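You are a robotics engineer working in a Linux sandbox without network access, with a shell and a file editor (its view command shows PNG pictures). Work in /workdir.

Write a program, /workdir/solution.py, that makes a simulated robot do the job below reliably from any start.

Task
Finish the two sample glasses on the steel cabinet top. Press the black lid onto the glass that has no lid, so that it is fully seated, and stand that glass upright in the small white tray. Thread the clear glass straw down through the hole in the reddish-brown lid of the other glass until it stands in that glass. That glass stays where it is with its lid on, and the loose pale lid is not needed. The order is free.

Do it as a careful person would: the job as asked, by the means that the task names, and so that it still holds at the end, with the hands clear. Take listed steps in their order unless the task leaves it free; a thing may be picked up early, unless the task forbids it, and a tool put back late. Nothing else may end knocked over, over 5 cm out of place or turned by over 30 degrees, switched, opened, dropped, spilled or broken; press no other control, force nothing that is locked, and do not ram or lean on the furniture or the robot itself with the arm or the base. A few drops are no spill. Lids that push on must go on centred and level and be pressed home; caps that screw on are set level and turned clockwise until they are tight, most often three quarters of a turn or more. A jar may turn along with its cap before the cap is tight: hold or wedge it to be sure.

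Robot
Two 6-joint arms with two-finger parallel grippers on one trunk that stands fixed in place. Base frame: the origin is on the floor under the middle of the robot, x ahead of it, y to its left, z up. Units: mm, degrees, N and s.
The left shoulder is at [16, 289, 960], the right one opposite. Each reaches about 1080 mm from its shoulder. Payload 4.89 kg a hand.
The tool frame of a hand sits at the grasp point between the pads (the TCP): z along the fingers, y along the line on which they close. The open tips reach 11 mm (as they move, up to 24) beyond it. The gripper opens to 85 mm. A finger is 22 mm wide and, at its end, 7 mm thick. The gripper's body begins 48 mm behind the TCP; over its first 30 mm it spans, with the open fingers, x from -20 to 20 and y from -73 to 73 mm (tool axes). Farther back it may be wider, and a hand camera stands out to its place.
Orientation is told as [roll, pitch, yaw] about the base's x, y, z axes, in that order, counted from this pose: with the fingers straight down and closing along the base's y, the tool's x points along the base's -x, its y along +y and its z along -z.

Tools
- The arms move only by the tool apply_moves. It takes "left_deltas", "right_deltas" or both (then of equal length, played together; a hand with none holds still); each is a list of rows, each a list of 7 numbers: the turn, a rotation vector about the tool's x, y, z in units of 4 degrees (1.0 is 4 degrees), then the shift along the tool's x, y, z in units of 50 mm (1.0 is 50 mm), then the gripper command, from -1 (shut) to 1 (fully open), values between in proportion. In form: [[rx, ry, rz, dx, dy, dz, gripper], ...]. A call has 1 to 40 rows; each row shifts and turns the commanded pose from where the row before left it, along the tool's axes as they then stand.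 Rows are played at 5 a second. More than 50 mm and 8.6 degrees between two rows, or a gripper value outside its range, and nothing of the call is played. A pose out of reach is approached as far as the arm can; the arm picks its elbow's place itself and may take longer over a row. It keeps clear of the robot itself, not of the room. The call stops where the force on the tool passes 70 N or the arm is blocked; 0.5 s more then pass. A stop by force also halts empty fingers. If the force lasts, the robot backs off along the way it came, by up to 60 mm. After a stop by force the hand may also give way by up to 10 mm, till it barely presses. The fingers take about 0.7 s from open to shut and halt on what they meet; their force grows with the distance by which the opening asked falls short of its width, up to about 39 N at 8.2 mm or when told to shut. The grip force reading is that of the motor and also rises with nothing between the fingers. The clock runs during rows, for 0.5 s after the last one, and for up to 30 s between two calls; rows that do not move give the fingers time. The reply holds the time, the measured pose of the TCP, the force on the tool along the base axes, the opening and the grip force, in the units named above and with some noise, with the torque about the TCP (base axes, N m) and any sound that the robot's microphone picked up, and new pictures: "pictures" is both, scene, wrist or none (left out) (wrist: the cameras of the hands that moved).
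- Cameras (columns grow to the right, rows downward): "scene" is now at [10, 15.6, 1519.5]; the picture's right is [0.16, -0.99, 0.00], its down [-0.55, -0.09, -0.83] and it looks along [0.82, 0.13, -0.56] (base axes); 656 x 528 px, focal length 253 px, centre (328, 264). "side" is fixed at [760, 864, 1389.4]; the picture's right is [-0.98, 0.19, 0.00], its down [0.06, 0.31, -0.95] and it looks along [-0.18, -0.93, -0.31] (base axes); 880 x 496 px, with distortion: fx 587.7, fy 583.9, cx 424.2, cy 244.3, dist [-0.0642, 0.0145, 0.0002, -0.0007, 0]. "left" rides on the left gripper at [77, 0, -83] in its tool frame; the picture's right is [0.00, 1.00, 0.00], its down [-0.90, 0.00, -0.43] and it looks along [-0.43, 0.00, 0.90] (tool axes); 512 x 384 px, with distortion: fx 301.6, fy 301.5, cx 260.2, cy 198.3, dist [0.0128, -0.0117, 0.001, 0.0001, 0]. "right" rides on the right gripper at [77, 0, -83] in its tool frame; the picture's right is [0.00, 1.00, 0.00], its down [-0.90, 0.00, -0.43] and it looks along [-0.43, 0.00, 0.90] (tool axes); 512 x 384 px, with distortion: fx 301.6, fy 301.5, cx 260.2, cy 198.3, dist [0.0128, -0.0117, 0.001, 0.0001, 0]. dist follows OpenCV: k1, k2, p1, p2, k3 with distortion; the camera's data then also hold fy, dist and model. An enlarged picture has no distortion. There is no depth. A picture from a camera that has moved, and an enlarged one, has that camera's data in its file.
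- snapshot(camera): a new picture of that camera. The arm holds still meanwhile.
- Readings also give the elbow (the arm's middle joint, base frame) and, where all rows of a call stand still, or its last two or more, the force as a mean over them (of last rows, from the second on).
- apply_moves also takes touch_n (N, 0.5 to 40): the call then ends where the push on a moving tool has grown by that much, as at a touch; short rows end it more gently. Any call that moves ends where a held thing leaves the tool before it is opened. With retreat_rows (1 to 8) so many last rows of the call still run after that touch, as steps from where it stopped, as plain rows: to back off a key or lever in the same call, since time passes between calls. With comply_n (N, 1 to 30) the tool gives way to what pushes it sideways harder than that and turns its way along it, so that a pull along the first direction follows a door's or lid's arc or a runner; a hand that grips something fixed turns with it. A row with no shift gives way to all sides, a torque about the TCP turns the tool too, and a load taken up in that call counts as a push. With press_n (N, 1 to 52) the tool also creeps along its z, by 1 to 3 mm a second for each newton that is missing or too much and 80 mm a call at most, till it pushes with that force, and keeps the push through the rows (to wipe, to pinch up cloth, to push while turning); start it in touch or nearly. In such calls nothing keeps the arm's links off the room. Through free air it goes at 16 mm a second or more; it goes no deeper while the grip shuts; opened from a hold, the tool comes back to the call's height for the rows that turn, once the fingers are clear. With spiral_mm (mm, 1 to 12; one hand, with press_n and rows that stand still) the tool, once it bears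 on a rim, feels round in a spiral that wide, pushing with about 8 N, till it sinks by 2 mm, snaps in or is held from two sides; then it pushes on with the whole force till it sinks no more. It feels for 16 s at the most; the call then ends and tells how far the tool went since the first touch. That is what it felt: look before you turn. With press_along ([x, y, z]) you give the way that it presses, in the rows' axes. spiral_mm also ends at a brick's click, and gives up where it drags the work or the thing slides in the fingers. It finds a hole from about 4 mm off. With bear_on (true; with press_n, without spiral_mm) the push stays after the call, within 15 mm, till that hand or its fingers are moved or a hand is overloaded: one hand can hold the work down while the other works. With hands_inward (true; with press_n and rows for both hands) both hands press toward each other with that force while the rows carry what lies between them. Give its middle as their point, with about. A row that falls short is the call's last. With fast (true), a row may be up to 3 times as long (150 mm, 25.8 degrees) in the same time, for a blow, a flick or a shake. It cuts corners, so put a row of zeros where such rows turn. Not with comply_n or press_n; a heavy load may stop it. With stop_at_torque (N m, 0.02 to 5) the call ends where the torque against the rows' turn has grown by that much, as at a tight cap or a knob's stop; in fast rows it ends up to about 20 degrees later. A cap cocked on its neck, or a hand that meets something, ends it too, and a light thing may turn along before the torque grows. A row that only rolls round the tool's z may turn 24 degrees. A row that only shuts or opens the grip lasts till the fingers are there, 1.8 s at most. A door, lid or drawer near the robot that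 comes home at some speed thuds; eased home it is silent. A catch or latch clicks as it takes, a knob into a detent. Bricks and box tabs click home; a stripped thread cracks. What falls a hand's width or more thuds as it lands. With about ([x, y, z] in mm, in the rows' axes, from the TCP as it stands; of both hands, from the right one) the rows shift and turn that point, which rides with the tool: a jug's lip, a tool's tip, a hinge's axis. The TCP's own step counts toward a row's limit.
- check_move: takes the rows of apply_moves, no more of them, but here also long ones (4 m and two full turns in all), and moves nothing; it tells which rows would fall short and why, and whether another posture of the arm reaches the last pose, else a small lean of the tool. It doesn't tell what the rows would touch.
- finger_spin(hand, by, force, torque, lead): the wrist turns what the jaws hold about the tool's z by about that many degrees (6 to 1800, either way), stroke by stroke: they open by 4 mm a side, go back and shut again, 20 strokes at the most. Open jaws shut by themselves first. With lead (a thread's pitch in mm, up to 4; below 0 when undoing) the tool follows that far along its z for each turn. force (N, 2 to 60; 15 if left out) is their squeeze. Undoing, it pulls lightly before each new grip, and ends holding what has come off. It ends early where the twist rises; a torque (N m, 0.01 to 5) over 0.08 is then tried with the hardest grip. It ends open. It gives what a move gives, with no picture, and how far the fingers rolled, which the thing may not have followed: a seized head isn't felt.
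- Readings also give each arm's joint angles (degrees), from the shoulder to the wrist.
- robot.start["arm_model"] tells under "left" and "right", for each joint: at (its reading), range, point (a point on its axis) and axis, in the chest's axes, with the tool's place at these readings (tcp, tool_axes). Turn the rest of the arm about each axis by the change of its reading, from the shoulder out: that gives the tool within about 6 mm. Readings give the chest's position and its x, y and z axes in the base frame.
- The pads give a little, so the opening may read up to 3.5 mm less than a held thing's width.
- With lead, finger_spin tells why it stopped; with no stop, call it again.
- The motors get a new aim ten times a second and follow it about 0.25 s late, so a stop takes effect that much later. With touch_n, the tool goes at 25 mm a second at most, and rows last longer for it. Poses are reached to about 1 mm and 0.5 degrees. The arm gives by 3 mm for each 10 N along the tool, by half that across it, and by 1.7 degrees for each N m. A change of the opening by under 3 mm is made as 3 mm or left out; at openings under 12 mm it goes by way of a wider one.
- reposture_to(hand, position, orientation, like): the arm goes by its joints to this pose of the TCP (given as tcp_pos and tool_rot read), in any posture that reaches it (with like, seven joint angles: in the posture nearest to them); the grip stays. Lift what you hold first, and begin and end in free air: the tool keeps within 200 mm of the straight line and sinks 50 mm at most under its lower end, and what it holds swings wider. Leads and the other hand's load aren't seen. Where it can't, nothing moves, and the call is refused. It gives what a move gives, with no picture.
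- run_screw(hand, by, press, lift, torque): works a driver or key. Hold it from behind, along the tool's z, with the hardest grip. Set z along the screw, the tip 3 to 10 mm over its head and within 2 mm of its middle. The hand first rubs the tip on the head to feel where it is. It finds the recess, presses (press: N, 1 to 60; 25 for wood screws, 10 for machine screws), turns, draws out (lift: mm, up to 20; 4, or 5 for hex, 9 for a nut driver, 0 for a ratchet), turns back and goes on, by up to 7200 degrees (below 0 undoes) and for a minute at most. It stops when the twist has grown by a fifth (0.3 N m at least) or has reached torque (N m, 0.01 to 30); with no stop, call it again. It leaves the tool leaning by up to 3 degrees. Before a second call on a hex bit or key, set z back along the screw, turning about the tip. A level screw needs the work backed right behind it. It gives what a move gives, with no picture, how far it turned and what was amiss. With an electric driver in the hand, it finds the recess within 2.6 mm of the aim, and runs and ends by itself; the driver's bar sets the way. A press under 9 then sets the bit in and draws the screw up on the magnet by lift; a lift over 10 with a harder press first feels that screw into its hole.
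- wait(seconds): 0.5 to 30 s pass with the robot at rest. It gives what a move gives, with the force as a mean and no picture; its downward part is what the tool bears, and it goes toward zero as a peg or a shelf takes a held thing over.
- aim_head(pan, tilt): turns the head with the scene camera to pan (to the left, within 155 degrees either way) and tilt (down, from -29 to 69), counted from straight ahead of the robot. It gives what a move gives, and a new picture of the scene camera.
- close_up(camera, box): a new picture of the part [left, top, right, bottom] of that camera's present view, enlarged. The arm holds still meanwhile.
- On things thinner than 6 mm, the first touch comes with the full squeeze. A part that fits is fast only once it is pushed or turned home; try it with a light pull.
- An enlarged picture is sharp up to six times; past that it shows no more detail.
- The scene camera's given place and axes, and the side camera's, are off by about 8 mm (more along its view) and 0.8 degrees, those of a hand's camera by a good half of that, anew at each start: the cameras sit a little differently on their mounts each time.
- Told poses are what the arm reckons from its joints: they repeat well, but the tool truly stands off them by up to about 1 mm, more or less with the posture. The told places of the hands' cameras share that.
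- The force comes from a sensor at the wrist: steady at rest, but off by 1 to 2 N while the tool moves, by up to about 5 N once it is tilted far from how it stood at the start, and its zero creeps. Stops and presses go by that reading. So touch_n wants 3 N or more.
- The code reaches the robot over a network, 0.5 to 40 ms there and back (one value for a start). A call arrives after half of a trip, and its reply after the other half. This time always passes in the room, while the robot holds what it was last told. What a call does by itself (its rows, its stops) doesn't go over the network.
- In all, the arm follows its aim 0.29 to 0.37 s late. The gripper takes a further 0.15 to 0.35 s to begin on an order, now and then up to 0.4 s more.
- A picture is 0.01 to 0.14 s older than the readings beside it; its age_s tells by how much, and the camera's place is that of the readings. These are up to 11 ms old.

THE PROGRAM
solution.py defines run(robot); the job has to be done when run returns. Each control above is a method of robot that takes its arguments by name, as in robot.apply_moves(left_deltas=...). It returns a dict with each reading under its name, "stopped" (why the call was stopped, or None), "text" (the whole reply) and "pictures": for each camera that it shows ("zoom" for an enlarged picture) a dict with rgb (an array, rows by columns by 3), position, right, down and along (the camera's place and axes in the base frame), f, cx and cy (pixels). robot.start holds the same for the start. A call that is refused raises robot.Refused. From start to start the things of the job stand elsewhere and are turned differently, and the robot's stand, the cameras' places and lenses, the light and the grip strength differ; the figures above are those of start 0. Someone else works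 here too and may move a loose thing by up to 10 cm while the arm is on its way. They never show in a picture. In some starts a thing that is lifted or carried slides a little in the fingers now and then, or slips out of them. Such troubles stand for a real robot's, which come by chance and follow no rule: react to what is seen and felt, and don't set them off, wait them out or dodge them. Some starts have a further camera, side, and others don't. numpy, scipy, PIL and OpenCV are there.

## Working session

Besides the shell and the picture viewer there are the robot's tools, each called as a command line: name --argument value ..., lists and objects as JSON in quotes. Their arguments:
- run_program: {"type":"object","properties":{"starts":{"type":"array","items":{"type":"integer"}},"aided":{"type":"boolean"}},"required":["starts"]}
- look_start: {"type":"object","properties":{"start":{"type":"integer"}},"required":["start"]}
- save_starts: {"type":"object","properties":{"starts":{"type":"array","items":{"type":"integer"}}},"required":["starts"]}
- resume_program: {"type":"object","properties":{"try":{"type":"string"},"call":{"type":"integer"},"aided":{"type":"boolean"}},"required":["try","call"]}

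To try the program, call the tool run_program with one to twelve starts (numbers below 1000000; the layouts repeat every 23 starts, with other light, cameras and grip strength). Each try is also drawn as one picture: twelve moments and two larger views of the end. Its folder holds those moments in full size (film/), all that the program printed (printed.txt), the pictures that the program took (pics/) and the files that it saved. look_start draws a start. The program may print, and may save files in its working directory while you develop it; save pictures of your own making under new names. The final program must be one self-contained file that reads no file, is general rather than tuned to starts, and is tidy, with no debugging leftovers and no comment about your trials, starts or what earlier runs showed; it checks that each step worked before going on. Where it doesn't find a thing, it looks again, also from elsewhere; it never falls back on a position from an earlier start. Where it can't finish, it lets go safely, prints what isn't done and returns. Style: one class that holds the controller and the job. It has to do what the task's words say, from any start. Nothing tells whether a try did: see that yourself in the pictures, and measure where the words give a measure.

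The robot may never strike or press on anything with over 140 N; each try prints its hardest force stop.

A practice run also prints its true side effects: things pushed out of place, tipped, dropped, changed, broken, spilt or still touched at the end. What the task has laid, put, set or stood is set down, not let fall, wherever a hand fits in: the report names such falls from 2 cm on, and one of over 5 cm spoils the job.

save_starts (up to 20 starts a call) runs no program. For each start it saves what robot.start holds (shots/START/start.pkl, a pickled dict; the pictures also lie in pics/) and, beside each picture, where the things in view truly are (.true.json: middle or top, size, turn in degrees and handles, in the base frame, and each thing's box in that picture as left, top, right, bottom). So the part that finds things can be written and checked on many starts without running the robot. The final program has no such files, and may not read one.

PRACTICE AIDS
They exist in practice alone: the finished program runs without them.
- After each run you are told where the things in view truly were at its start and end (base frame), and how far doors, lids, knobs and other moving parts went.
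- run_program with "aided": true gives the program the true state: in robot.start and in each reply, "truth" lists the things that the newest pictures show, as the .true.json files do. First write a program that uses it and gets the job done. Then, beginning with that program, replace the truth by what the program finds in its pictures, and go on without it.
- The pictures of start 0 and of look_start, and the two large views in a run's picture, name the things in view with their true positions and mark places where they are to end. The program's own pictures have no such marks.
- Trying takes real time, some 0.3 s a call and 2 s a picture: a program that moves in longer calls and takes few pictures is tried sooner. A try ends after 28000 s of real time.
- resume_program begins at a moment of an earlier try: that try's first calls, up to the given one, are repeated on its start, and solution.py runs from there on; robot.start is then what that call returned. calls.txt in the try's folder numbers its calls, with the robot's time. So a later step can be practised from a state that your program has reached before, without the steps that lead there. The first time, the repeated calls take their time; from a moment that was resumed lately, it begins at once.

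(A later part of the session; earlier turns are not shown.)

```bash
cd /workdir && sed -n 420,820p solution.py
```

```text
    def best_of(self, hand, options, enough=25.0, least=0.0, **shape):
        """Of (cost, poses) options the poses with room enough and the least cost, give or take the variety."""
        here = self.solve(hand, *self.aim[hand])[0][0]
        best, choice = -np.inf, None
        for cost, poses in options:
            room = self.room_along(hand, poses, **shape)
            effort = np.abs(self.solve(hand, *poses[0])[0][0] - here).max()
            merit = min(room, enough) - cost - effort / 60 + self.variety * self.rng.normal()
            if room > least and merit > best:
                best, choice = merit, poses
        if choice is None:
            raise NoWay(f"the {hand} hand finds no room to work")
        return choice

    # ------------------------------------------------------------------ cameras

    def read_cameras(self, start):
        """Lenses of all cameras, and where the hand cameras are said to sit in their tool frames."""
        self.lens, self.mount, self.trim = {}, {}, {}
        for name in ("scene", *HANDS):
            picture = start["pictures"][name]
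            self.lens[name] = {key: picture[key] for key in ("f", "cx", "cy")} | {"size": picture["rgb"].shape[1::-1]}
            self.trim[name] = np.zeros(6)
            frame = np.column_stack([picture[key] for key in ("right", "down", "along")])
            place, axes = self.pose(name) if name in HANDS else (np.zeros(3), np.eye(3))
            self.mount[name] = (axes.T @ (np.array(picture["position"]) - place),
                                Rotation.from_matrix(axes.T @ frame).as_matrix())

    def camera_pose(self, name):
        place, axes = self.pose(name) if name in HANDS else (np.zeros(3), np.eye(3))
        return place + axes @ self.mount[name][0], axes @ self.mount[name][1]

    def photo(self, name, target=None, radius=None):
        """A picture of a camera's whole view, or of so many mm round a point."""
        lens = self.lens[name]
        size = np.array(lens["size"], float)
        middle, half = size / 2, size / 2
        if target is not None:
            place, frame = self.camera_pose(name)
            seen = (target - place) @ frame
            half = half * np.clip(radius * lens["f"] / max(seen[2], 1) / half[1], 1 / 6, 1)
            middle = np.clip(lens["f"] * seen[:2] / max(seen[2], 1) + [lens["cx"], lens["cy"]], half, size - half)
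        box = [int(round(edge)) for edge in (*(middle - half), *(middle + half))]
        picture = self.call("close_up", camera=name, box=box)["pictures"]["zoom"]
        picture = {"camera": name, "rgb": picture["rgb"], "f": picture["f"],
                   "centre": np.array([picture["cx"], picture["cy"]]), "place": np.array(picture["position"], float),
                   "frame": np.column_stack([picture[key] for key in ("right", "down", "along")])}
        return picture | {"open": self.past_fingers(picture, *self.pose(name)) if name in HANDS
                          else np.ones(picture["rgb"].shape[:2], np.uint8)}

    def past_fingers(self, picture, place, axes):
        """Which pixels of a hand camera's picture its own fingers leave open."""
        width = self.width(picture["camera"])
        tip, mask = self.finger_tips(width) + 5, np.ones(picture["rgb"].shape[:2], np.uint8)
        for side in (1, -1):
            finger = [[x, side * (width / 2 + y), z]
                      for x in (-15, 15) for y, z in ((-4, tip), (12, tip), (-4, -45), (36, -45))]
            outline = self.pixels(picture, place + np.array(finger) @ axes.T)
            cv2.fillConvexPoly(mask, cv2.convexHull(outline.astype(np.int32)), 0)
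        return mask

    def viewpoints(self, hand, target, distance, elevations, roomy=25.0):
        """Tool poses with room from which the hand's camera faces a point: places, axes, bearings, efforts."""
        grid = np.array([(e, a, r) for e in elevations for a in range(0, 360, 20) for r in range(0, 360, 30)], float)
        elevation, azimuth, roll = grid.T
        frames = Rotation.from_euler("ZYZ", np.column_stack([azimuth, -90 - elevation, roll]), True).as_matrix()
        axes = frames @ self.mount[hand][1].T
        places = target - distance * frames[:, :, 2] - axes @ self.mount[hand][0]
        usable = self.solve(hand, places, axes)[1] > 5
        places, axes, grid = places[usable], axes[usable], grid[usable]
        other, turned = self.pose(other_than(hand))
        angles, room = self.room(hand, places, axes)
        room = np.minimum(room, self.room(hand, places, axes, other_pose=(other - 45 * UP, turned))[1])
        effort = np.abs(angles - self.solve(hand, *self.aim[hand])[0]) @ [1, 1, 0.7, 0.5, 0.5, 0.3]
        free = room > roomy
        return places[free], axes[free], grid[free], effort[free]

    def view(self, hands, target, distance, elevations=(85, 72, 60), dislike=lambda bearings: -4 * bearings[:, 0]):
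        """Bring the camera of the first hand that can do so to face a point, by default from steeply above."""
        for stretch, hand in itertools.product((1.0, 1.3, 1.7), filter(self.idle, hands)):
            self.park(other_than(hand))
            if self.jaws[hand] < 1:
                self.grip(hand, 85)
            places, axes, bearings, effort = self.viewpoints(hand, target, stretch * distance, elevations)
            effort += self.rng.normal(0, 20 * self.variety, len(effort))
            for best in np.argsort(effort + dislike(bearings))[:3] if len(places) else ():
                try:
                    self.travel(hand, places[best], axes[best])
                    return hand
                except NoWay:
                    continue
        raise NoWay("no hand finds a place to look from")

    def bearing(self, hand):
        """Elevation, heading and roll (degrees) of a hand camera's view, as `viewpoints` counts them."""
        yaw, pitch, roll = Rotation.from_matrix(self.camera_pose(hand)[1]).as_euler("ZYZ", degrees=True)
        return np.array([pitch - 90, yaw + 180, roll + 180])

    def turn_head(self, pan, tilt):
        picture = self.call("aim_head", pan=pan, tilt=tilt)["pictures"]["scene"]
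        frame = np.column_stack([picture[key] for key in ("right", "down", "along")])
        self.mount["scene"] = (np.array(picture["position"]), frame)

    # ------------------------------------------------------------------ pictures

    def eye(self, picture, trim=None):
        """Where the camera of a picture truly stood, and its axes."""
        trim = self.trim[picture["camera"]] if trim is None else trim
        frame = picture["frame"]
        return picture["place"] + frame @ trim[:3], frame @ Rotation.from_rotvec(trim[3:], True).as_matrix()

    def pixels(self, picture, points):
        place, frame = self.eye(picture)
        seen = (points - place) @ frame
        return picture["f"] * seen[..., :2] / np.maximum(seen[..., 2:], 1) + picture["centre"] - 0.5

    def sample(self, picture, points):
        """The colours that a picture shows at a grid of points, and which of the points are in plain view."""
        where = self.pixels(picture, points).astype(np.float32)
        rgb = picture["rgb"].astype(np.float32)
        pitch = np.median(np.linalg.norm(np.diff(where[::9], axis=1), axis=-1))
        if pitch > 1.2:
            rgb = cv2.GaussianBlur(rgb, (0, 0), 0.45 * pitch)
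        shown = cv2.remap(picture["open"], where, None, cv2.INTER_NEAREST) > 0
        return cv2.remap(rgb, where, None, cv2.INTER_LINEAR, borderMode=cv2.BORDER_REPLICATE), shown

    def chart(self, picture, middle, z, reach, grain):
        """A picture laid flat at a height, x down the rows and y along them: points, colours, what is in view."""
        steps = np.arange(-round(reach / grain), round(reach / grain) + 1) * grain
        x, y = np.meshgrid(middle[0] + steps, middle[1] + steps, indexing="ij")
        points = np.stack([x, y, np.full_like(x, z)], -1)
        return points, *self.sample(picture, points)

    @staticmethod
    def brightness(rgb):
        return np.log(rgb.mean(-1) + 8)

    @staticmethod
    def warmth(rgb):
        """How orange and how yellow the colours are."""
        red, green, blue = np.moveaxis(rgb / (rgb.mean(-1, keepdims=True) + 8), -1, 0)
        return np.minimum(red - blue, 3 * (red - green)), np.minimum(green - blue, 3 * (green - red) + 0.8)

    def edges(self, rgb, shown, blur=1.0):
        """Edge directions as doubled angles, of length up to 1 where an edge stands out from the grain."""
        light = cv2.GaussianBlur(self.brightness(rgb), (0, 0), 0.7)
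        down, across = np.gradient(light)
        tensor = (down + 1j * across) ** 2 * shown
        tensor = ndimage.gaussian_filter(tensor, blur)
        grain = np.median(np.abs(tensor[shown])) if shown.any() else 1.0
        return tensor / (np.abs(tensor) + 12 * grain + 1e-6)

    @staticmethod
    def correlate(image, kernel):
        """The real part of an image's correlation with a kernel."""
        return sum(cv2.filter2D(part(image).astype(np.float32), -1, part(kernel).astype(np.float32),
                                borderType=cv2.BORDER_CONSTANT) for part in (np.real, np.imag))

    @staticmethod
    def offsets_within(radius, grain):
        """The cells of a square kernel as complex offsets in mm."""
        steps = np.arange(-np.ceil(radius / grain), np.ceil(radius / grain) + 1) * grain
        return steps[:, None] + 1j * steps[None, :]

    def ring(self, radius, grain):
        """Kernel that meets the edges of a circle."""
        cells = self.offsets_within(radius + 3 * grain, grain)
        weight = np.exp(-0.5 * ((np.abs(cells) - radius) / (0.7 * grain)) ** 2)
        return weight / weight.sum() * np.exp(2j * np.angle(cells))

    def disc(self, radius, grain):
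        """Kernel that sets a disc against its surroundings."""
        cells = np.abs(self.offsets_within(1.3 * radius, grain))
        inner, outer = cells < radius, (cells > radius) & (cells < 1.3 * radius)
        return inner / inner.sum() - outer / outer.sum()

    @staticmethod
    def peak(points, score):
        """The place (between cells) and the height of a score's highest peak."""
        row, column = np.unravel_index(np.argmax(score[1:-1, 1:-1]), np.array(score.shape) - 2) + np.ones(2, int)
        place = points[row, column].copy()
        for step, (a, b, c) in ((points[1, 0] - points[0, 0], score[row - 1:row + 2, column]),
                                (points[0, 1] - points[0, 0], score[row, column - 1:column + 2])):
            place += step * np.clip(0.5 * (c - a) / max(2 * b - a - c, 1e-9), -0.5, 0.5)
        return place, float(score[row, column])

    def vacant(self, points, name):
        """Which points lie on the cabinet, away from the other known things."""
        free = self.inside(points) > -25 if self.corners is not None else np.ones(points.shape[:-1], bool)
        for other in ("jar", "glass", "cap", "spare"):
            if other != name and other in self.things and {name, other} != {"glass", "tray"}:
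                free &= np.linalg.norm(points[..., :2] - self.things[other][:2], axis=-1) > 45
        for spot in self.ruled_out:
            free &= np.linalg.norm(points[..., :2] - spot[:2], axis=-1) > 70
        return free

    def spot_lid(self, picture, near, reach, name):
        """Place and score of the reddish lid ("jar"), the pale lid ("spare") or the black cap, by colour."""
        height, radius = {"jar": (LID_TOP - 2, LID_RADIUS), "spare": (12, LID_RADIUS), "cap": (22, CAP_RADIUS + 4),
                          "glass": (CAPPED_HEIGHT - 10, CAP_RADIUS + 3)}[name]
        points, rgb, shown = self.chart(picture, near, self.top + height, reach + 50, 2.0)
        if name in ("jar", "spare"):
            hue = np.clip(self.warmth(rgb)[name == "spare"], 0, 0.5)
        else:
            light = self.brightness(rgb)
            ground = np.percentile(light[shown], 60) if shown.any() else 0
            hue = np.where(self.inside(points) > 0, np.clip(ground - light, 0, 1), 0.3) / 2
        return self.peak(points, self.correlate(hue * shown, self.disc(radius, 2.0)) * self.vacant(points, name))

    def spot_hole(self, picture, near, reach):
        """The middle of the hole in the reddish lid, or None."""
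        lid, score = self.spot_lid(picture, near, reach, "jar")
        if score < 0.15:
            return None
        points, rgb, shown = self.chart(picture, lid, self.top + LID_TOP, 14, 0.2)
        colour = cv2.GaussianBlur(rgb[..., 0] - rgb[..., 2], (0, 0), 1.0)
        lack = np.clip((0.8 - colour / max(np.median(colour), 1)) / 0.3, 0, 1)
        rough, score = self.peak(points, self.correlate(lack, self.disc(HOLE_RADIUS, 0.2)))
        lack *= np.linalg.norm(points - rough, axis=-1) < HOLE_RADIUS + 1.5
        if score < 0.45 or not shown.all():
            return None
        return (points * lack[..., None]).sum((0, 1)) / lack.sum()

    def without_cap(self, picture):
        """The picture with the lying cap, whose outline is like a glass's rim, left out."""
        if "cap" not in self.things:
            return picture
        outline = np.array([at_height(self.things["cap"], self.top + z) + (CAP_RADIUS + 7) * heading(angle)
                            for z in (0, CAP_HEIGHT) for angle in range(0, 360, 30)])
        hull = cv2.convexHull(self.pixels(picture, outline).clip(-9999, 9999).astype(np.int32))
        return picture | {"open": cv2.fillConvexPoly(picture["open"].copy(), hull, 0)}

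    def spot_round(self, picture, near, reach, name):
        """Place and score of the glass or the cap, by the circles on it."""
        if name == "glass" and not self.capped:
            picture, circles = self.without_cap(picture), ((2, 33.0, 0.4), (GLASS_HEIGHT - 1, 32.6, 0.6))
        else:
            height = CAP_HEIGHT if name == "cap" else CAPPED_HEIGHT
            circles = ((height - 1, 37.0, 0.5), (height - 1, 33.3, 0.5))
        score = 0
        for height, radius, share in circles:
            points, rgb, shown = self.chart(picture, near, self.top + height, reach + 42, 1.5)
            score += share * self.correlate(self.edges(rgb, shown, 0.8), self.ring(radius, 1.5))
        score *= self.vacant(points, name) & (np.abs(points[..., :2] - near[:2]).max(-1) < reach)
        return self.peak(points, score)

    def spot_oblong(self, pictures, near, reach, z, size, yaws, grain, name=None):
        """Place with heading, and score, of a level rectangle, by its edges."""
        radius, edges, count = np.hypot(*size) / 2 + 2 * grain, 0, 0
        for picture in pictures:
            points, rgb, shown = self.chart(picture, near, z, reach + radius, grain)
            if name:
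                eye = self.eye(picture)[0]
                shown &= self.inside(eye + (points - eye) * (eye[2] - self.top) / (eye[2] - z)) > 8
            edges, count = edges + self.edges(rgb, shown, 1.2 / min(grain, 2) ** 0.5), count + shown
        free = np.abs(points[..., :2] - near[:2]).max(-1) < reach
        if name:
            free &= self.vacant(points, name) & (self.inside(points) > 30)
        found = []
        for yaw in yaws:
            cells = self.offsets_within(radius, grain) * np.exp(-1j * np.radians(yaw))
            along, across = np.abs(cells.real) - size[0] / 2, np.abs(cells.imag) - size[1] / 2
            ends, sides = (np.exp(-0.5 * (a / grain) ** 2) * (b < -6) for a, b in ((along, across), (across, along)))
            kernel = (ends / ends.sum() - sides / sides.sum()) * np.exp(2j * np.radians(yaw)) / 2
            in_view = np.maximum(self.correlate(count, np.abs(kernel)), 0.72) if name else 1
            place, score = self.peak(points, self.correlate(edges / np.maximum(count, 1), kernel) * free / in_view)
            found.append((score, *place[:2], yaw))
        score, *place = max(found)
        return np.array(place), score

    def spot_tray(self, picture, near, reach):
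        """Place with heading, and score, of the tray, by its rim."""
        z, size = self.top + TRAY_HEIGHT - 1, np.array(TRAY_SIZE) - 4
        place, score = self.spot_oblong([picture], near, reach, z, size, np.arange(0, 180, 3.0), 2.0, "tray")
        return self.spot_oblong([picture], place, 6, z, size, place[2] + np.arange(-3, 3.1, 1), 0.8)[0], score

    def fit_cabinet(self, pictures, near, reach, spread):
        """Find the corners of the cabinet's top: near, left, far, right. The wall runs along the last two."""
        yaws = near[2] + np.arange(-spread, spread + 0.1, 2.0)
        place, score = self.spot_oblong(pictures, near, reach, self.top, CABINET, yaws, 6.0)
        place, _ = self.spot_oblong(pictures, place, 12, self.top, CABINET, place[2] + np.arange(-1.5, 1.6, 0.5), 3.0)
        along, across = CABINET[0] / 2 * heading(place[2]), CABINET[1] / 2 * heading(place[2] - 90)
        self.corners = at_height(place, self.top) + [-along - across, along - across, along + across, across - along]
        return place, score

    def concentric(self, picture, near):
        """The middle, level with a point near it, about which a rim's edges are most nearly circles; and how nearly."""
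        radii, angles = np.arange(28, 39, 0.2), np.radians(np.arange(0, 360, 2.0))
        fan = radii[:, None] * np.stack([np.cos(angles), np.sin(angles), 0 * angles], 1)[:, None]

        def roundness(offset):
            rgb, shown = self.sample(picture, near + [*offset, 0] + fan)
            slope = ndimage.gaussian_filter1d(self.brightness(rgb), 2.0, axis=1, order=1)
            slope = slope / (np.sqrt((slope ** 2).mean(1, keepdims=True)) + 0.003) * shown
            return (slope.mean(0) ** 2).mean()

        start = max((np.array([x, y]) for x in np.arange(-4, 4.1, 1.0) for y in np.arange(-4, 4.1, 1.0)), key=roundness)
        fit = optimize.minimize(lambda offset: -roundness(offset), start, method="Nelder-Mead",
                                options={"initial_simplex": start + np.eye(3)[:, :2] / 2, "xatol": 0.03, "fatol": 1.0})
        return near + [*fit.x, 0], -fit.fun

    def in_sight(self, picture, points, name):
        """Which points on the cabinet no other thing hides or borders."""
        eye, clear = self.eye(picture)[0], np.abs(self.inside(points)) > 9
        for x, y, radius, top in self.posts((name,))[1:]:
            ray = (eye - points)[..., :2] * min(1.0, (top - self.top) / (eye[2] - self.top))
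            offset = [x, y] - points[..., :2]
            share = np.clip((offset * ray).sum(-1) / ((ray * ray).sum(-1) + 1e-6), 0, 1)
            clear &= np.linalg.norm(offset - share[..., None] * ray, axis=-1) > radius + 12
        return clear & (self.inside(points) > 0)

    def fine_detail(self, picture, near, reach, grain):
        """The bare top laid flat with only its finest detail left, in units of its grain, and where it is bare."""
        points, rgb, shown = self.chart(picture, near, self.top + STRAW_RADIUS, reach, grain)
        detail = self.brightness(rgb)
        ground = cv2.medianBlur((46 * detail).astype(np.uint8), 15)
        shown &= cv2.morphologyEx(ground, cv2.MORPH_GRADIENT, np.ones((5, 5))) < 10
        shown = ndimage.binary_erosion(shown & self.in_sight(picture, points, "straw"), iterations=3)
        weight = cv2.GaussianBlur(shown.astype(np.float32), (0, 0), 3.2 / grain) + 1e-6
        for _ in range(2):
            detail = detail - cv2.GaussianBlur(detail * shown, (0, 0), 3.2 / grain) / weight
        level = np.median(np.abs(detail[shown])) if shown.any() else 1.0
        return np.dstack([np.tanh(detail / (7 * level + 1e-4)) * shown, shown]).astype(np.float32)

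    def spot_straw(self, pictures, near, reach, grain=1.4):
        """Place with heading, and score, of the lying straw: a narrow streak that differs from what lies beside it."""
        def mean(image, along, across):
            return cv2.blur(image, (int(across / grain) | 1, int(along / grain) | 1), borderType=cv2.BORDER_CONSTANT)

        def search(near, reach, yaws, stretch, level, cap):
            layers = [self.fine_detail(picture, near, reach + 130, grain) for picture in pictures]
            size, found = len(layers[0]), []
            steps = (np.arange(size) - (size - 1) / 2) * grain
            for yaw in yaws:
                warp, streak = cv2.getRotationMatrix2D(((size - 1) / 2,) * 2, -yaw, 1), 0
                for layer in layers:
                    detail, shown = cv2.split(cv2.warpAffine(layer, warp, (size, size)))
                    energy = mean(mean(detail, stretch, 0) ** 2, 0, 8)
                    beside = np.maximum(*(np.roll(mean(energy, 25, 14), int(side / grain), 1) for side in (-16, 16)))
                    streak += np.clip(np.log((energy + level) / (beside + level)), 0, cap) - 0.25 * shown
                points = at_height(near, 0) + steps[:, None, None] * heading(yaw) + steps[:, None] * heading(yaw + 90)
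                score = mean(streak / len(layers), STRAW_LENGTH, 6) * (np.hypot(steps[:, None], steps) < reach)
                if np.abs(unit(np.diff(self.corners[:3], axis=0)) @ heading(yaw)).min() < 0.07:
                    score *= self.inside(points) > 22  # an edge of the top makes such a streak too
                for spot in self.ruled_out:
                    on_line = (np.abs((points - spot)[..., :2] @ turn(UP, spot[2])[:2, :2]) < [140, 35]).all(-1)
                    score *= ~on_line | (skew(yaw, spot[2]) > 10)
                place, best = self.peak(points, score)
                found.append((best, *place[:2], yaw))
            return max(found)

        score, *place = search(near, reach, np.arange(0, 180, 2.0), 30, 0.008, 2.5)
        return np.array(search(np.array(place), 70, place[2] + np.arange(-2, 2.1, 0.5), 11, 0.03, 1.6)[1:]), score

    def spot_tip(self, picture, hole, height):
        """Where the held straw's lower end shows against the reddish lid, taken to be so high over it; and a score."""
        points, rgb, _ = self.chart(picture, hole, hole[2] + height, 34, 0.2)
        rgb = cv2.GaussianBlur(rgb, (0, 0), 1.2)
        lid = np.median(rgb[self.warmth(rgb)[0] > 0.3].reshape(-1, 3), axis=0)
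        sheen = (rgb[..., 2] - rgb[..., 0] * lid[2] / lid[0]) / lid[0]
        lines = np.tanh(8 * cv2.morphologyEx(sheen, cv2.MORPH_TOPHAT, np.ones((11, 11))))
        away = unit((hole - self.eye(picture)[0])[:2])
        cells = self.offsets_within(11, 0.2) / complex(*away)
        ring = np.exp(-0.5 * ((np.abs(cells) - STRAW_RADIUS + 0.55) / 0.45) ** 2)
        sides = np.exp(-0.5 * ((np.abs(cells.imag) - STRAW_RADIUS + 0.45) / 0.45) ** 2)
        sides *= (cells.real > 0) & (cells.real < 8)
        outline = np.maximum(ring * np.where(cells.real < 0, 1.5, 1.0), 0.6 * sides)
        beyond = (np.abs(cells) > STRAW_RADIUS + 1) & (np.abs(cells) < 2 * STRAW_RADIUS) & (cells.real < 0)
        return self.peak(points, self.correlate(lines, outline / outline.sum() - beyond / beyond.sum()))

    @staticmethod
    def crossing(rays, height, trust):
        """The point nearest to rays (origin, direction) and, as trusted, to a height; and how far a ray misses it."""
        across = [np.eye(3) - np.outer(direction, direction) for _, direction in rays]
        point = np.linalg.solve(sum(across) + trust * np.outer(UP, UP),
                                sum(a @ origin for a, (origin, _) in zip(across, rays)) + trust * height * UP)
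        return point, max(np.linalg.norm(a @ (point - origin)) for a, (origin, _) in zip(across, rays))

    def fit_cameras(self, sightings):
        """Find the hand cameras' true mounts and the hole's place from sightings (picture, point) of the hole."""
        rays = [unit((point - self.eye(picture)[0]) @ self.eye(picture)[1]) for picture, point in sightings]

        def misses(values):
            out = [values[3:] / np.tile([4, 4, 4, 0.5, 0.5, 0.5], 2), [(values[2] - TABLE - LID_TOP) / 10]]
            for (picture, _), ray in zip(sightings, rays):
                place, frame = self.eye(picture, values[3:].reshape(2, 6)[HANDS.index(picture["camera"])])
                out.append(np.cross(values[:3] - place, frame @ ray) / 0.4)
            return np.concatenate(out)

        fit = optimize.least_squares(misses, np.r_[sightings[0][1], np.zeros(12)])
        self.trim.update(zip(HANDS, fit.x[3:].reshape(2, 6)))
        return fit.x[:3], 0.4 * np.linalg.norm(fit.fun[13:].reshape(-1, 3), axis=1).max()

    def fit_head(self, picture, matches):
        """Find the head camera's true mount from (point as its picture told it, true point, weight) matches."""
        place, frame = self.eye(picture)
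        rays = [unit(told - place) @ frame for told, _, _ in matches]

        def misses(trim):
            place, frame = self.eye(picture, trim)
```

```bash
cd /workdir && sed -n 820,1190p solution.py
```

```text
            place, frame = self.eye(picture, trim)
            out = [np.cross(point - place, frame @ ray) * weight for (_, point, weight), ray in zip(matches, rays)]
            return np.concatenate([trim / [8, 8, 12, 0.8, 0.8, 0.8], *out])

        self.trim["scene"] = optimize.least_squares(misses, self.trim["scene"], loss="soft_l1").x

    # ------------------------------------------------------------------ finding things

    def spot(self, name, pictures, near, reach, doubt=1.0):
        """Where pictures show a thing within reach of a point, or None; with less doubt a fainter sign will do."""
        picture = pictures[-1]
        least, by_head = doubt * SIGHTS[name][2], picture["camera"] == "scene"
        if name == "straw":
            place, score = self.spot_straw(pictures, near, reach)
            least *= 0.7 if len(pictures) == 1 else 1
        elif name == "tray":
            place, score = self.spot_tray(picture, near, reach)
            least *= 0.7 if apart(self.things.get("glass", UP), place) < 90 else 1
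        elif name in ("jar", "spare"):
            place, score = self.spot_lid(picture, near, reach, name)
        elif by_head and (name == "cap" or self.capped):
            (place, score), least = self.spot_lid(picture, near, reach, name), 0.18
        else:
            place, score = self.spot_round(picture, near, reach, name)
            if score > least and not by_head:
                place = self.concentric(picture, place)[0]
        return place if score > least else None

    def overview(self):
        """The head's picture of the whole top, with idle hands out of its way."""
        for hand in HANDS:
            self.park(hand)
        return self.photo("scene", AHEAD if self.corners is None else self.corners.mean(0) + 40 * UP, 400)

    def scan(self, names, picture):
        """Note where the head's picture shows these things."""
        for name in names:
            known = self.things.get(name)
            place = self.spot(name, [picture], *((self.corners.mean(0), 420) if known is None else (known, 130)))
            if place is not None and (known is None or apart(place, known) > 20 or not self.surveyed):
                self.things[name] = place

    def sweep(self, name):
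        """Look for a thing with the hand cameras, quarter by quarter of the top."""
        middle = self.corners.mean(0)
        for corner in self.corners:
            target = (middle + corner) / 2 + SIGHTS[name][0] * UP
            try:
                hand = self.view(HANDS[::1 if target[1] > 40 else -1], target, 400, (70, 55))
            except NoWay:
                continue
            place = self.spot(name, [self.photo(hand)], target, 230)
            if place is not None:
                self.things[name] = place
                return

    def inspect(self, name, hands):
        """Look at where a thing is thought to be from close by; tells where it shows, or None."""
        height, distance, _ = SIGHTS[name]
        guess = self.things[name]
        target, pictures = at_height(guess, self.top + height), []
        if name == "straw":
            for slant in (50, 10):
                def off_slant(bearings):
                    return 8 * np.abs(skew(bearings[:, 1], guess[2]) - slant) + 3 * bearings[:, 0]

                pictures.append(self.photo(self.view(hands, target, distance, (45, 55), off_slant), target, 130))
        else:
            pictures.append(self.photo(self.view(hands, target, distance), target, 130))
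        return self.spot(name, pictures, guess, 125)

    def seek(self, name, ruled_out):
        """Look over the top for a thing, away from the spots ruled out: with the head at first, else with the hands."""
        self.ruled_out = ruled_out
        try:
            if len(ruled_out) < 3:
                self.scan([name], self.overview())
            if name not in self.things:
                self.sweep(name)
        finally:
            self.ruled_out = []

    def locate(self, name, hands=HANDS[::-1]):
        """Find a thing and make sure of its place from close by."""
        misses = []
        for _ in range(7):
            if name not in self.things:
                self.seek(name, misses[1:])
            if name not in self.things:
                break
            guess, place = self.things[name], self.inspect(name, hands)
            if place is None:
                misses.append(self.things.pop(name))
                continue
            self.things[name] = place
            if apart(place, guess) < 25:
                return place
        raise Lost(f"the {name} was not found")

    def calibrate(self):
        """Sight the hole in the reddish lid from all round, which gives its place and the hand cameras' mounts."""
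        sightings, wide = [], []
        for hand in HANDS:
            used = []

            def likeness(bearings):
                gaps = [np.abs((bearings - before + 180) % 360 - 180) @ [1, 0.6, 0.8] for before in used]
                return -6 * np.min(gaps, 0).clip(0, 100) if used else -4 * bearings[:, 0]

            for distance in (330, 210, 430, 250, 380):
                target = at_height(self.things["jar"], self.top + LID_TOP)
                self.view([hand], target, distance, (80, 62, 45), likeness)
                used.append(self.bearing(hand))
                picture = self.photo(hand, target, 70 if sightings else 100)
                hole = self.spot_hole(picture, target, 70)
                if hole is not None:
                    self.things["jar"] = hole
                    sightings.append((picture, hole))
                if distance in (330, 430):
                    wide.append(self.photo(hand))
        if min(sum(picture["camera"] == hand for picture, _ in sightings) for hand in HANDS) < 4:
            raise Trouble("the hole in the reddish lid was not seen")
        hole, miss = self.fit_cameras(sightings)
        if miss > 3:
            raise Trouble("the views of the reddish lid disagree")
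        self.things["jar"], self.top = hole, hole[2] - LID_TOP
        return wide

    def survey(self):
        """Find the cabinet and all that stands on it."""
        self.turn_head(3, 45)
        picture = self.overview()
        outline, score = self.fit_cabinet([picture], np.array([*AHEAD[:2], 45]), 200, 20)
        if score < 0.25:
            raise Trouble("the cabinet was not found")
        self.scan(["jar", "spare", "cap", "tray"], picture)
        told = [(corner, 0.15) for corner in self.corners]
        self.locate("jar")
        wide = self.calibrate()
        self.fit_cabinet(wide, outline, 50, 4)
        matches = [(seen, corner, weight) for (seen, weight), corner in zip(told, self.corners)]
        lid = self.things["jar"] - 2 * UP
        self.fit_head(picture, matches + [(self.spot_lid(picture, lid, 70, "jar")[0], lid, 0.5)])
        self.scan(["spare", "cap", "tray", "glass", "straw"], picture)
        self.locate("glass", HANDS)
        self.surveyed = True

    # ------------------------------------------------------------------ the glass

    @staticmethod
    def drum(axes, foot, radius, height):
        """Small spheres, in tool axes, round an upright cylinder whose foot lies at `foot` from the TCP."""
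        points = [foot + (radius - 5) * heading(a) + z * UP
                  for a in range(0, 360, 45) for z in np.linspace(5, height - 5, 2 + int(height // 70))]
        return np.column_stack([np.array(points) @ axes, np.full(len(points), 5.0)])

    def side_grip(self, spot, yaw):
        """The tool pose that holds the glass standing at a spot."""
        height, depth = (CAPPED_GRIP, -4) if self.capped else (GLASS_GRIP, 3)
        return at_height(spot, self.top + height) + depth * heading(yaw), attitude(yaw, GRIP_LEAN)

    def grip_heading(self):
        return np.degrees(np.arctan2(*self.aim["left"][1][1::-1, 2]))

    def clasp_glass(self):
        """Shut the left hand, which lies open round the glass or just before it, on the glass."""
        spot, yaw = self.things["glass"], self.grip_heading()
        place, axes = self.side_grip(spot, yaw)
        self.way_out["left"] = -95 * heading(yaw)
        if abs(self.aim["left"][0][2] - place[2]) > 5:
            self.line("left", at_height(place - 55 * heading(yaw), self.aim["left"][0][2]), step=10)
            self.line("left", place - 55 * heading(yaw), step=12)
        self.line("left", place, axes, step=10)
        self.settle("left", place, axes, within=1.0)
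        height, widths = (CAPPED_HEIGHT, (70, 79)) if self.capped else (GLASS_HEIGHT, (62, 75))
        self.hold("left", "glass", self.drum(axes, at_height(spot, self.top) - place, GLASS_RADIUS, height), *widths)

    def take_glass(self):
        """Take hold of the glass from the side with the left hand."""
        checked = None
        for _ in range(4):
            spot = self.locate("glass", HANDS)
            self.park("right")
            self.grip("left", 85)
            grips = [(yaw, *self.side_grip(spot, yaw)) for yaw in range(-135, 91, 5)]
            options = [(0, [(place - 95 * heading(yaw), axes), (place, axes)]) for yaw, place, axes in grips]
            self.travel("left", *self.best_of("left", options, ignore=("glass",))[0])
            seen, score = self.spot_round(self.photo("left"), spot, 110, "glass")
            ahead, aside = (seen - spot)[:2] @ turn(UP, self.grip_heading())[:2, :2]
            in_place = not self.capped and score > 0.2 and abs(aside) < 7 and -15 < ahead < 28
            if in_place or (checked is not None and apart(spot, checked) < 5):
                return self.clasp_glass()
            checked = spot
        raise Trouble("the glass does not keep still")

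    def room_for_cap(self, left):
        """The right hand's room for picking up the cap while the left hand stands at a pose."""
        yaws, spot = range(-180, 180, 30), at_height(self.things["cap"], self.top + CAP_GRIP)
        room = np.min([self.room("right", [spot + z * UP] * len(yaws), [attitude(yaw) for yaw in yaws],
                                 ("cap", "table"), left, width=85)[1] for z in (0, 60)], 0)
        return max(room[first:first + 4].min() for first in range(len(yaws) - 3))

    def elbow_room(self, spot):
        """How much room there is to spare round the glass if it stands at a spot."""
        posts = self.posts(())
        margins = np.where(posts[:, 3] > self.top + 25, 85, GLASS_RADIUS)
        gaps = np.linalg.norm(posts[:, :2] - spot[:2], axis=1) - posts[:, 2] - margins
        return min(gaps.min(), self.inside(spot) - 60)

    def work_place(self):
        """The left hand's pose with the glass on a free spot where both hands have room."""
        spots, options = [], []
        for x, y in itertools.product(range(380, 760, 20), range(-160, 320, 20)):
            spot = np.array([x, y, self.top])
            gap = self.elbow_room(spot)
            if gap > 10 and apart(spot, self.base) < 790:
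                way = apart(spot, self.aim["left"][0]) + apart(spot, self.things["tray"])
                spots.append((way / 80 + apart(spot, [480, 100]) / 40 - min(gap, 40) / 5, spot))
        spots.sort(key=lambda option: option[0])
        for (cost, spot), yaw in itertools.product(spots[:80:2], range(-90, 91, 15)):
            place, axes = self.side_grip(spot, yaw)
            cramped = self.solve("left", *self.between(self.aim["left"], (place, axes)))[1].min() < -8
            cost += abs(yaw + 40) / 15 + 2 * max(0, 20 - self.room_for_cap((place, axes))) + 40 * cramped
            options.append((cost, [(place, axes), (place + 40 * UP, axes), (place - 95 * heading(yaw), axes)]))
        return self.best_of("left", options, enough=12, ignore=("arm",), width=85, load=np.zeros((0, 4)))[0]

    def carry_glass(self, place, axes):
        """Take the held glass, low and upright, to where the hand has this pose, till it stands there."""
        del self.way_out["left"]
        self.shift("left", CARRY * UP, step=8)
        self.travel("left", place + CARRY * UP, axes, level=True, ignore=("table",))
        self.stand_glass()

    def stand_glass(self):
        """Lower the held glass till it stands."""
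        if not self.lower("left", 2 * OVER_RIM):
            raise Trouble("the glass finds nothing to stand on")
        self.way_out["left"] = -95 * heading(self.grip_heading())

    def leave_glass(self):
        """Open the left hand, which stays round the standing glass."""
        self.things["glass"] = self.pose("left")[0]
        self.way_out["left"] = -95 * heading(self.grip_heading())
        self.release("left")

    def regrip_glass(self):
        """Let go of the glass, see how deep it stands between the fingers and take a fresh hold of it."""
        self.leave_glass()
        guess, along = self.things["glass"], heading(self.grip_heading())
        target = at_height(guess, self.top + (CAPPED_HEIGHT if self.capped else GLASS_HEIGHT))
        spot = self.spot("glass", [self.photo(self.view(["right"], target, 210), target, 90)], guess, 30, doubt=0.5)
        if spot is None or apart(spot, guess) > 22:
            raise Trouble("the glass does not stand in the left hand")
        self.things["glass"] = guess + (spot - guess) @ along * along
        self.clasp_glass()
        return spot

    def beside_tray(self, tray):
        """The left hand's pose with the glass on a free spot from which it can go straight into the tray."""
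        options = []
        for bearing, yaw in itertools.product(range(0, 360, 20), range(-130, 91, 10)):
            spot = at_height(tray, self.top) + 125 * heading(bearing)
            (beside, axes), (within, _) = self.side_grip(spot, yaw), self.side_grip(tray, yaw)
            if self.elbow_room(spot) > -10:
                hindrance = 18 - self.room_along("left", [self.aim["left"], (beside, axes)], ignore=("table", "arm"))
                cost = (apart(beside, self.aim["left"][0]) / 40 + abs(yaw - self.grip_heading()) / 20
                        + max(0, 10 - self.elbow_room(spot)) + max(0, hindrance) / 4)
                options.append((cost, [(beside, axes), (within, axes), (within - 95 * heading(yaw), axes)]))
        return self.best_of("left", options, width=85, load=np.zeros((0, 4)))[0]

    def pass_rim(self, tray):
        """Lift the glass from beside the tray into it. The way slopes, so a glass that has slid down is felt."""
        start, within = self.aim["left"][0], self.side_grip(tray, self.grip_heading())[0]
        del self.way_out["left"]
        self.shift("left", OVER_RIM * UP, step=8)
        if self.line("left", at_height(within, start[2] + TRAY_HEIGHT + 7), step=5, touch_n=4):
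            trouble = "the glass touched something on its way into the tray"
        elif not self.tray_in_place(tray):
            trouble = "the tray is no longer in its place"
        else:
            return self.stand_glass()
        self.shift("left", 20 * UP, step=8)
        self.line("left", at_height(start, self.aim["left"][0][2]), step=12)
        raise Trouble(trouble)

    def stand_in_tray(self):
        """Stand the capped glass in the middle of the tray."""
        tray = self.locate("tray")
        if self.idle("left"):
            self.take_glass()
        else:
            self.regrip_glass()
        self.park("right")
        if apart(self.aim["left"][0], tray) > 110:
            place, axes = self.beside_tray(tray)
            self.carry_glass(place, axes)
            if self.aim["left"][0][2] > place[2] + 5:
                self.leave_glass()
                self.things["glass"] += 4 * heading(self.grip_heading())
                self.clasp_glass()
        before = self.aim["left"][0]
        self.pass_rim(tray)
        rise = self.aim["left"][0][2] - before[2]
        self.leave_glass()
        self.withdraw("left")
        offset = np.abs((self.locate("glass", HANDS) - tray)[:2] @ turn(UP, tray[2])[:2, :2])
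        on_floor = apart(before, tray) < 60 or rise > TRAY_FLOOR / 2
        if not on_floor or (offset > np.array(TRAY_SIZE) / 2 - GLASS_RADIUS - 2).any():
            raise Trouble("the glass does not stand in the tray")

    def tray_in_place(self, tray):
        """Whether the tray, partly hidden by the hovering glass, shows where it was."""
        target = at_height(tray, self.top + TRAY_HEIGHT)
        for camera in ("scene", "right"):
            if camera == "right":
                self.view([camera], target, 380, (45, 55))
            place, score = self.spot_tray(self.photo(camera, target, 170), tray, 125)
            if score > 0.3 and apart(place, tray) < 22:
                return True
        return False

    # ------------------------------------------------------------------ the cap

    def measure_rim(self, guess):
        """The middle of the glass's rim from two opposite views, in which the camera's errors cancel."""
        rim = at_height(guess, self.top + GLASS_HEIGHT - 1)
        options = [(0, [(rim + 95 * UP, attitude(yaw + part)) for part in (0, 90, 180)]) for yaw in range(-180, 1, 15)]
        found = []
        for pose in self.best_of("right", options)[::2]:
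            self.travel("right", *pose)
            middle, roundness = self.concentric(self.photo("right", rim, 55), rim)
            found.append(middle)
            if roundness < 0.13 or apart(middle, found[0]) > 5:
                raise Trouble("the glass's rim was not seen")
        return np.mean(found, 0) + UP

    def take_cap(self):
        """Pick the cap up from above with the right hand, centred between the fingers both ways."""
        hand, height = "right", self.top + CAP_GRIP
        self.grip(hand, 85)
        for _ in range(4):
            spot = at_height(self.things["cap"], height)
            options = [(0, [(spot + 60 * UP, attitude(yaw)), (spot, attitude(yaw)), (spot, attitude(yaw + swing))])
                       for yaw in range(-180, 180, 15) for swing in (90, -90)]
            above, first, second = self.best_of(hand, options, ignore=("cap", "table"))
            self.travel(hand, *above)
            seen = self.spot("cap", [self.photo(hand)], spot, 30, doubt=0.7)
            if seen is not None and apart(seen, spot) < 3.5:
                break
            self.locate("cap")
        else:
            raise Trouble("the cap does not keep still")
        self.way_out[hand] = 60 * UP
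        if self.line(hand, *first, step=5, touch_n=5):
            raise Trouble("the fingers met the cap")
        self.settle(hand, *first)
        self.grip(hand, 0)
        self.grip(hand, 85)
        self.line(hand, *second)
        self.settle(hand, *second)
        self.hold(hand, "cap", self.drum(second[1], -CAP_GRIP * UP, CAP_RADIUS, CAP_HEIGHT), 72, 78)

    def twist_cap(self, rim, yaw):
        """Set the cap on slightly tilted and work its plug in with a light, steady twist; tells how far it sank."""
        hand, centre = "right", rim.copy()

        def go(height, yaw, tilt, aside=1.0, **options):
            axes = attitude(yaw) @ turn([1, 0, 0], tilt)
            plug = centre + height * UP + aside * heading(yaw + 90)
            return self.line(hand, plug - axes @ PLUG, axes, about=PLUG, **options)
```

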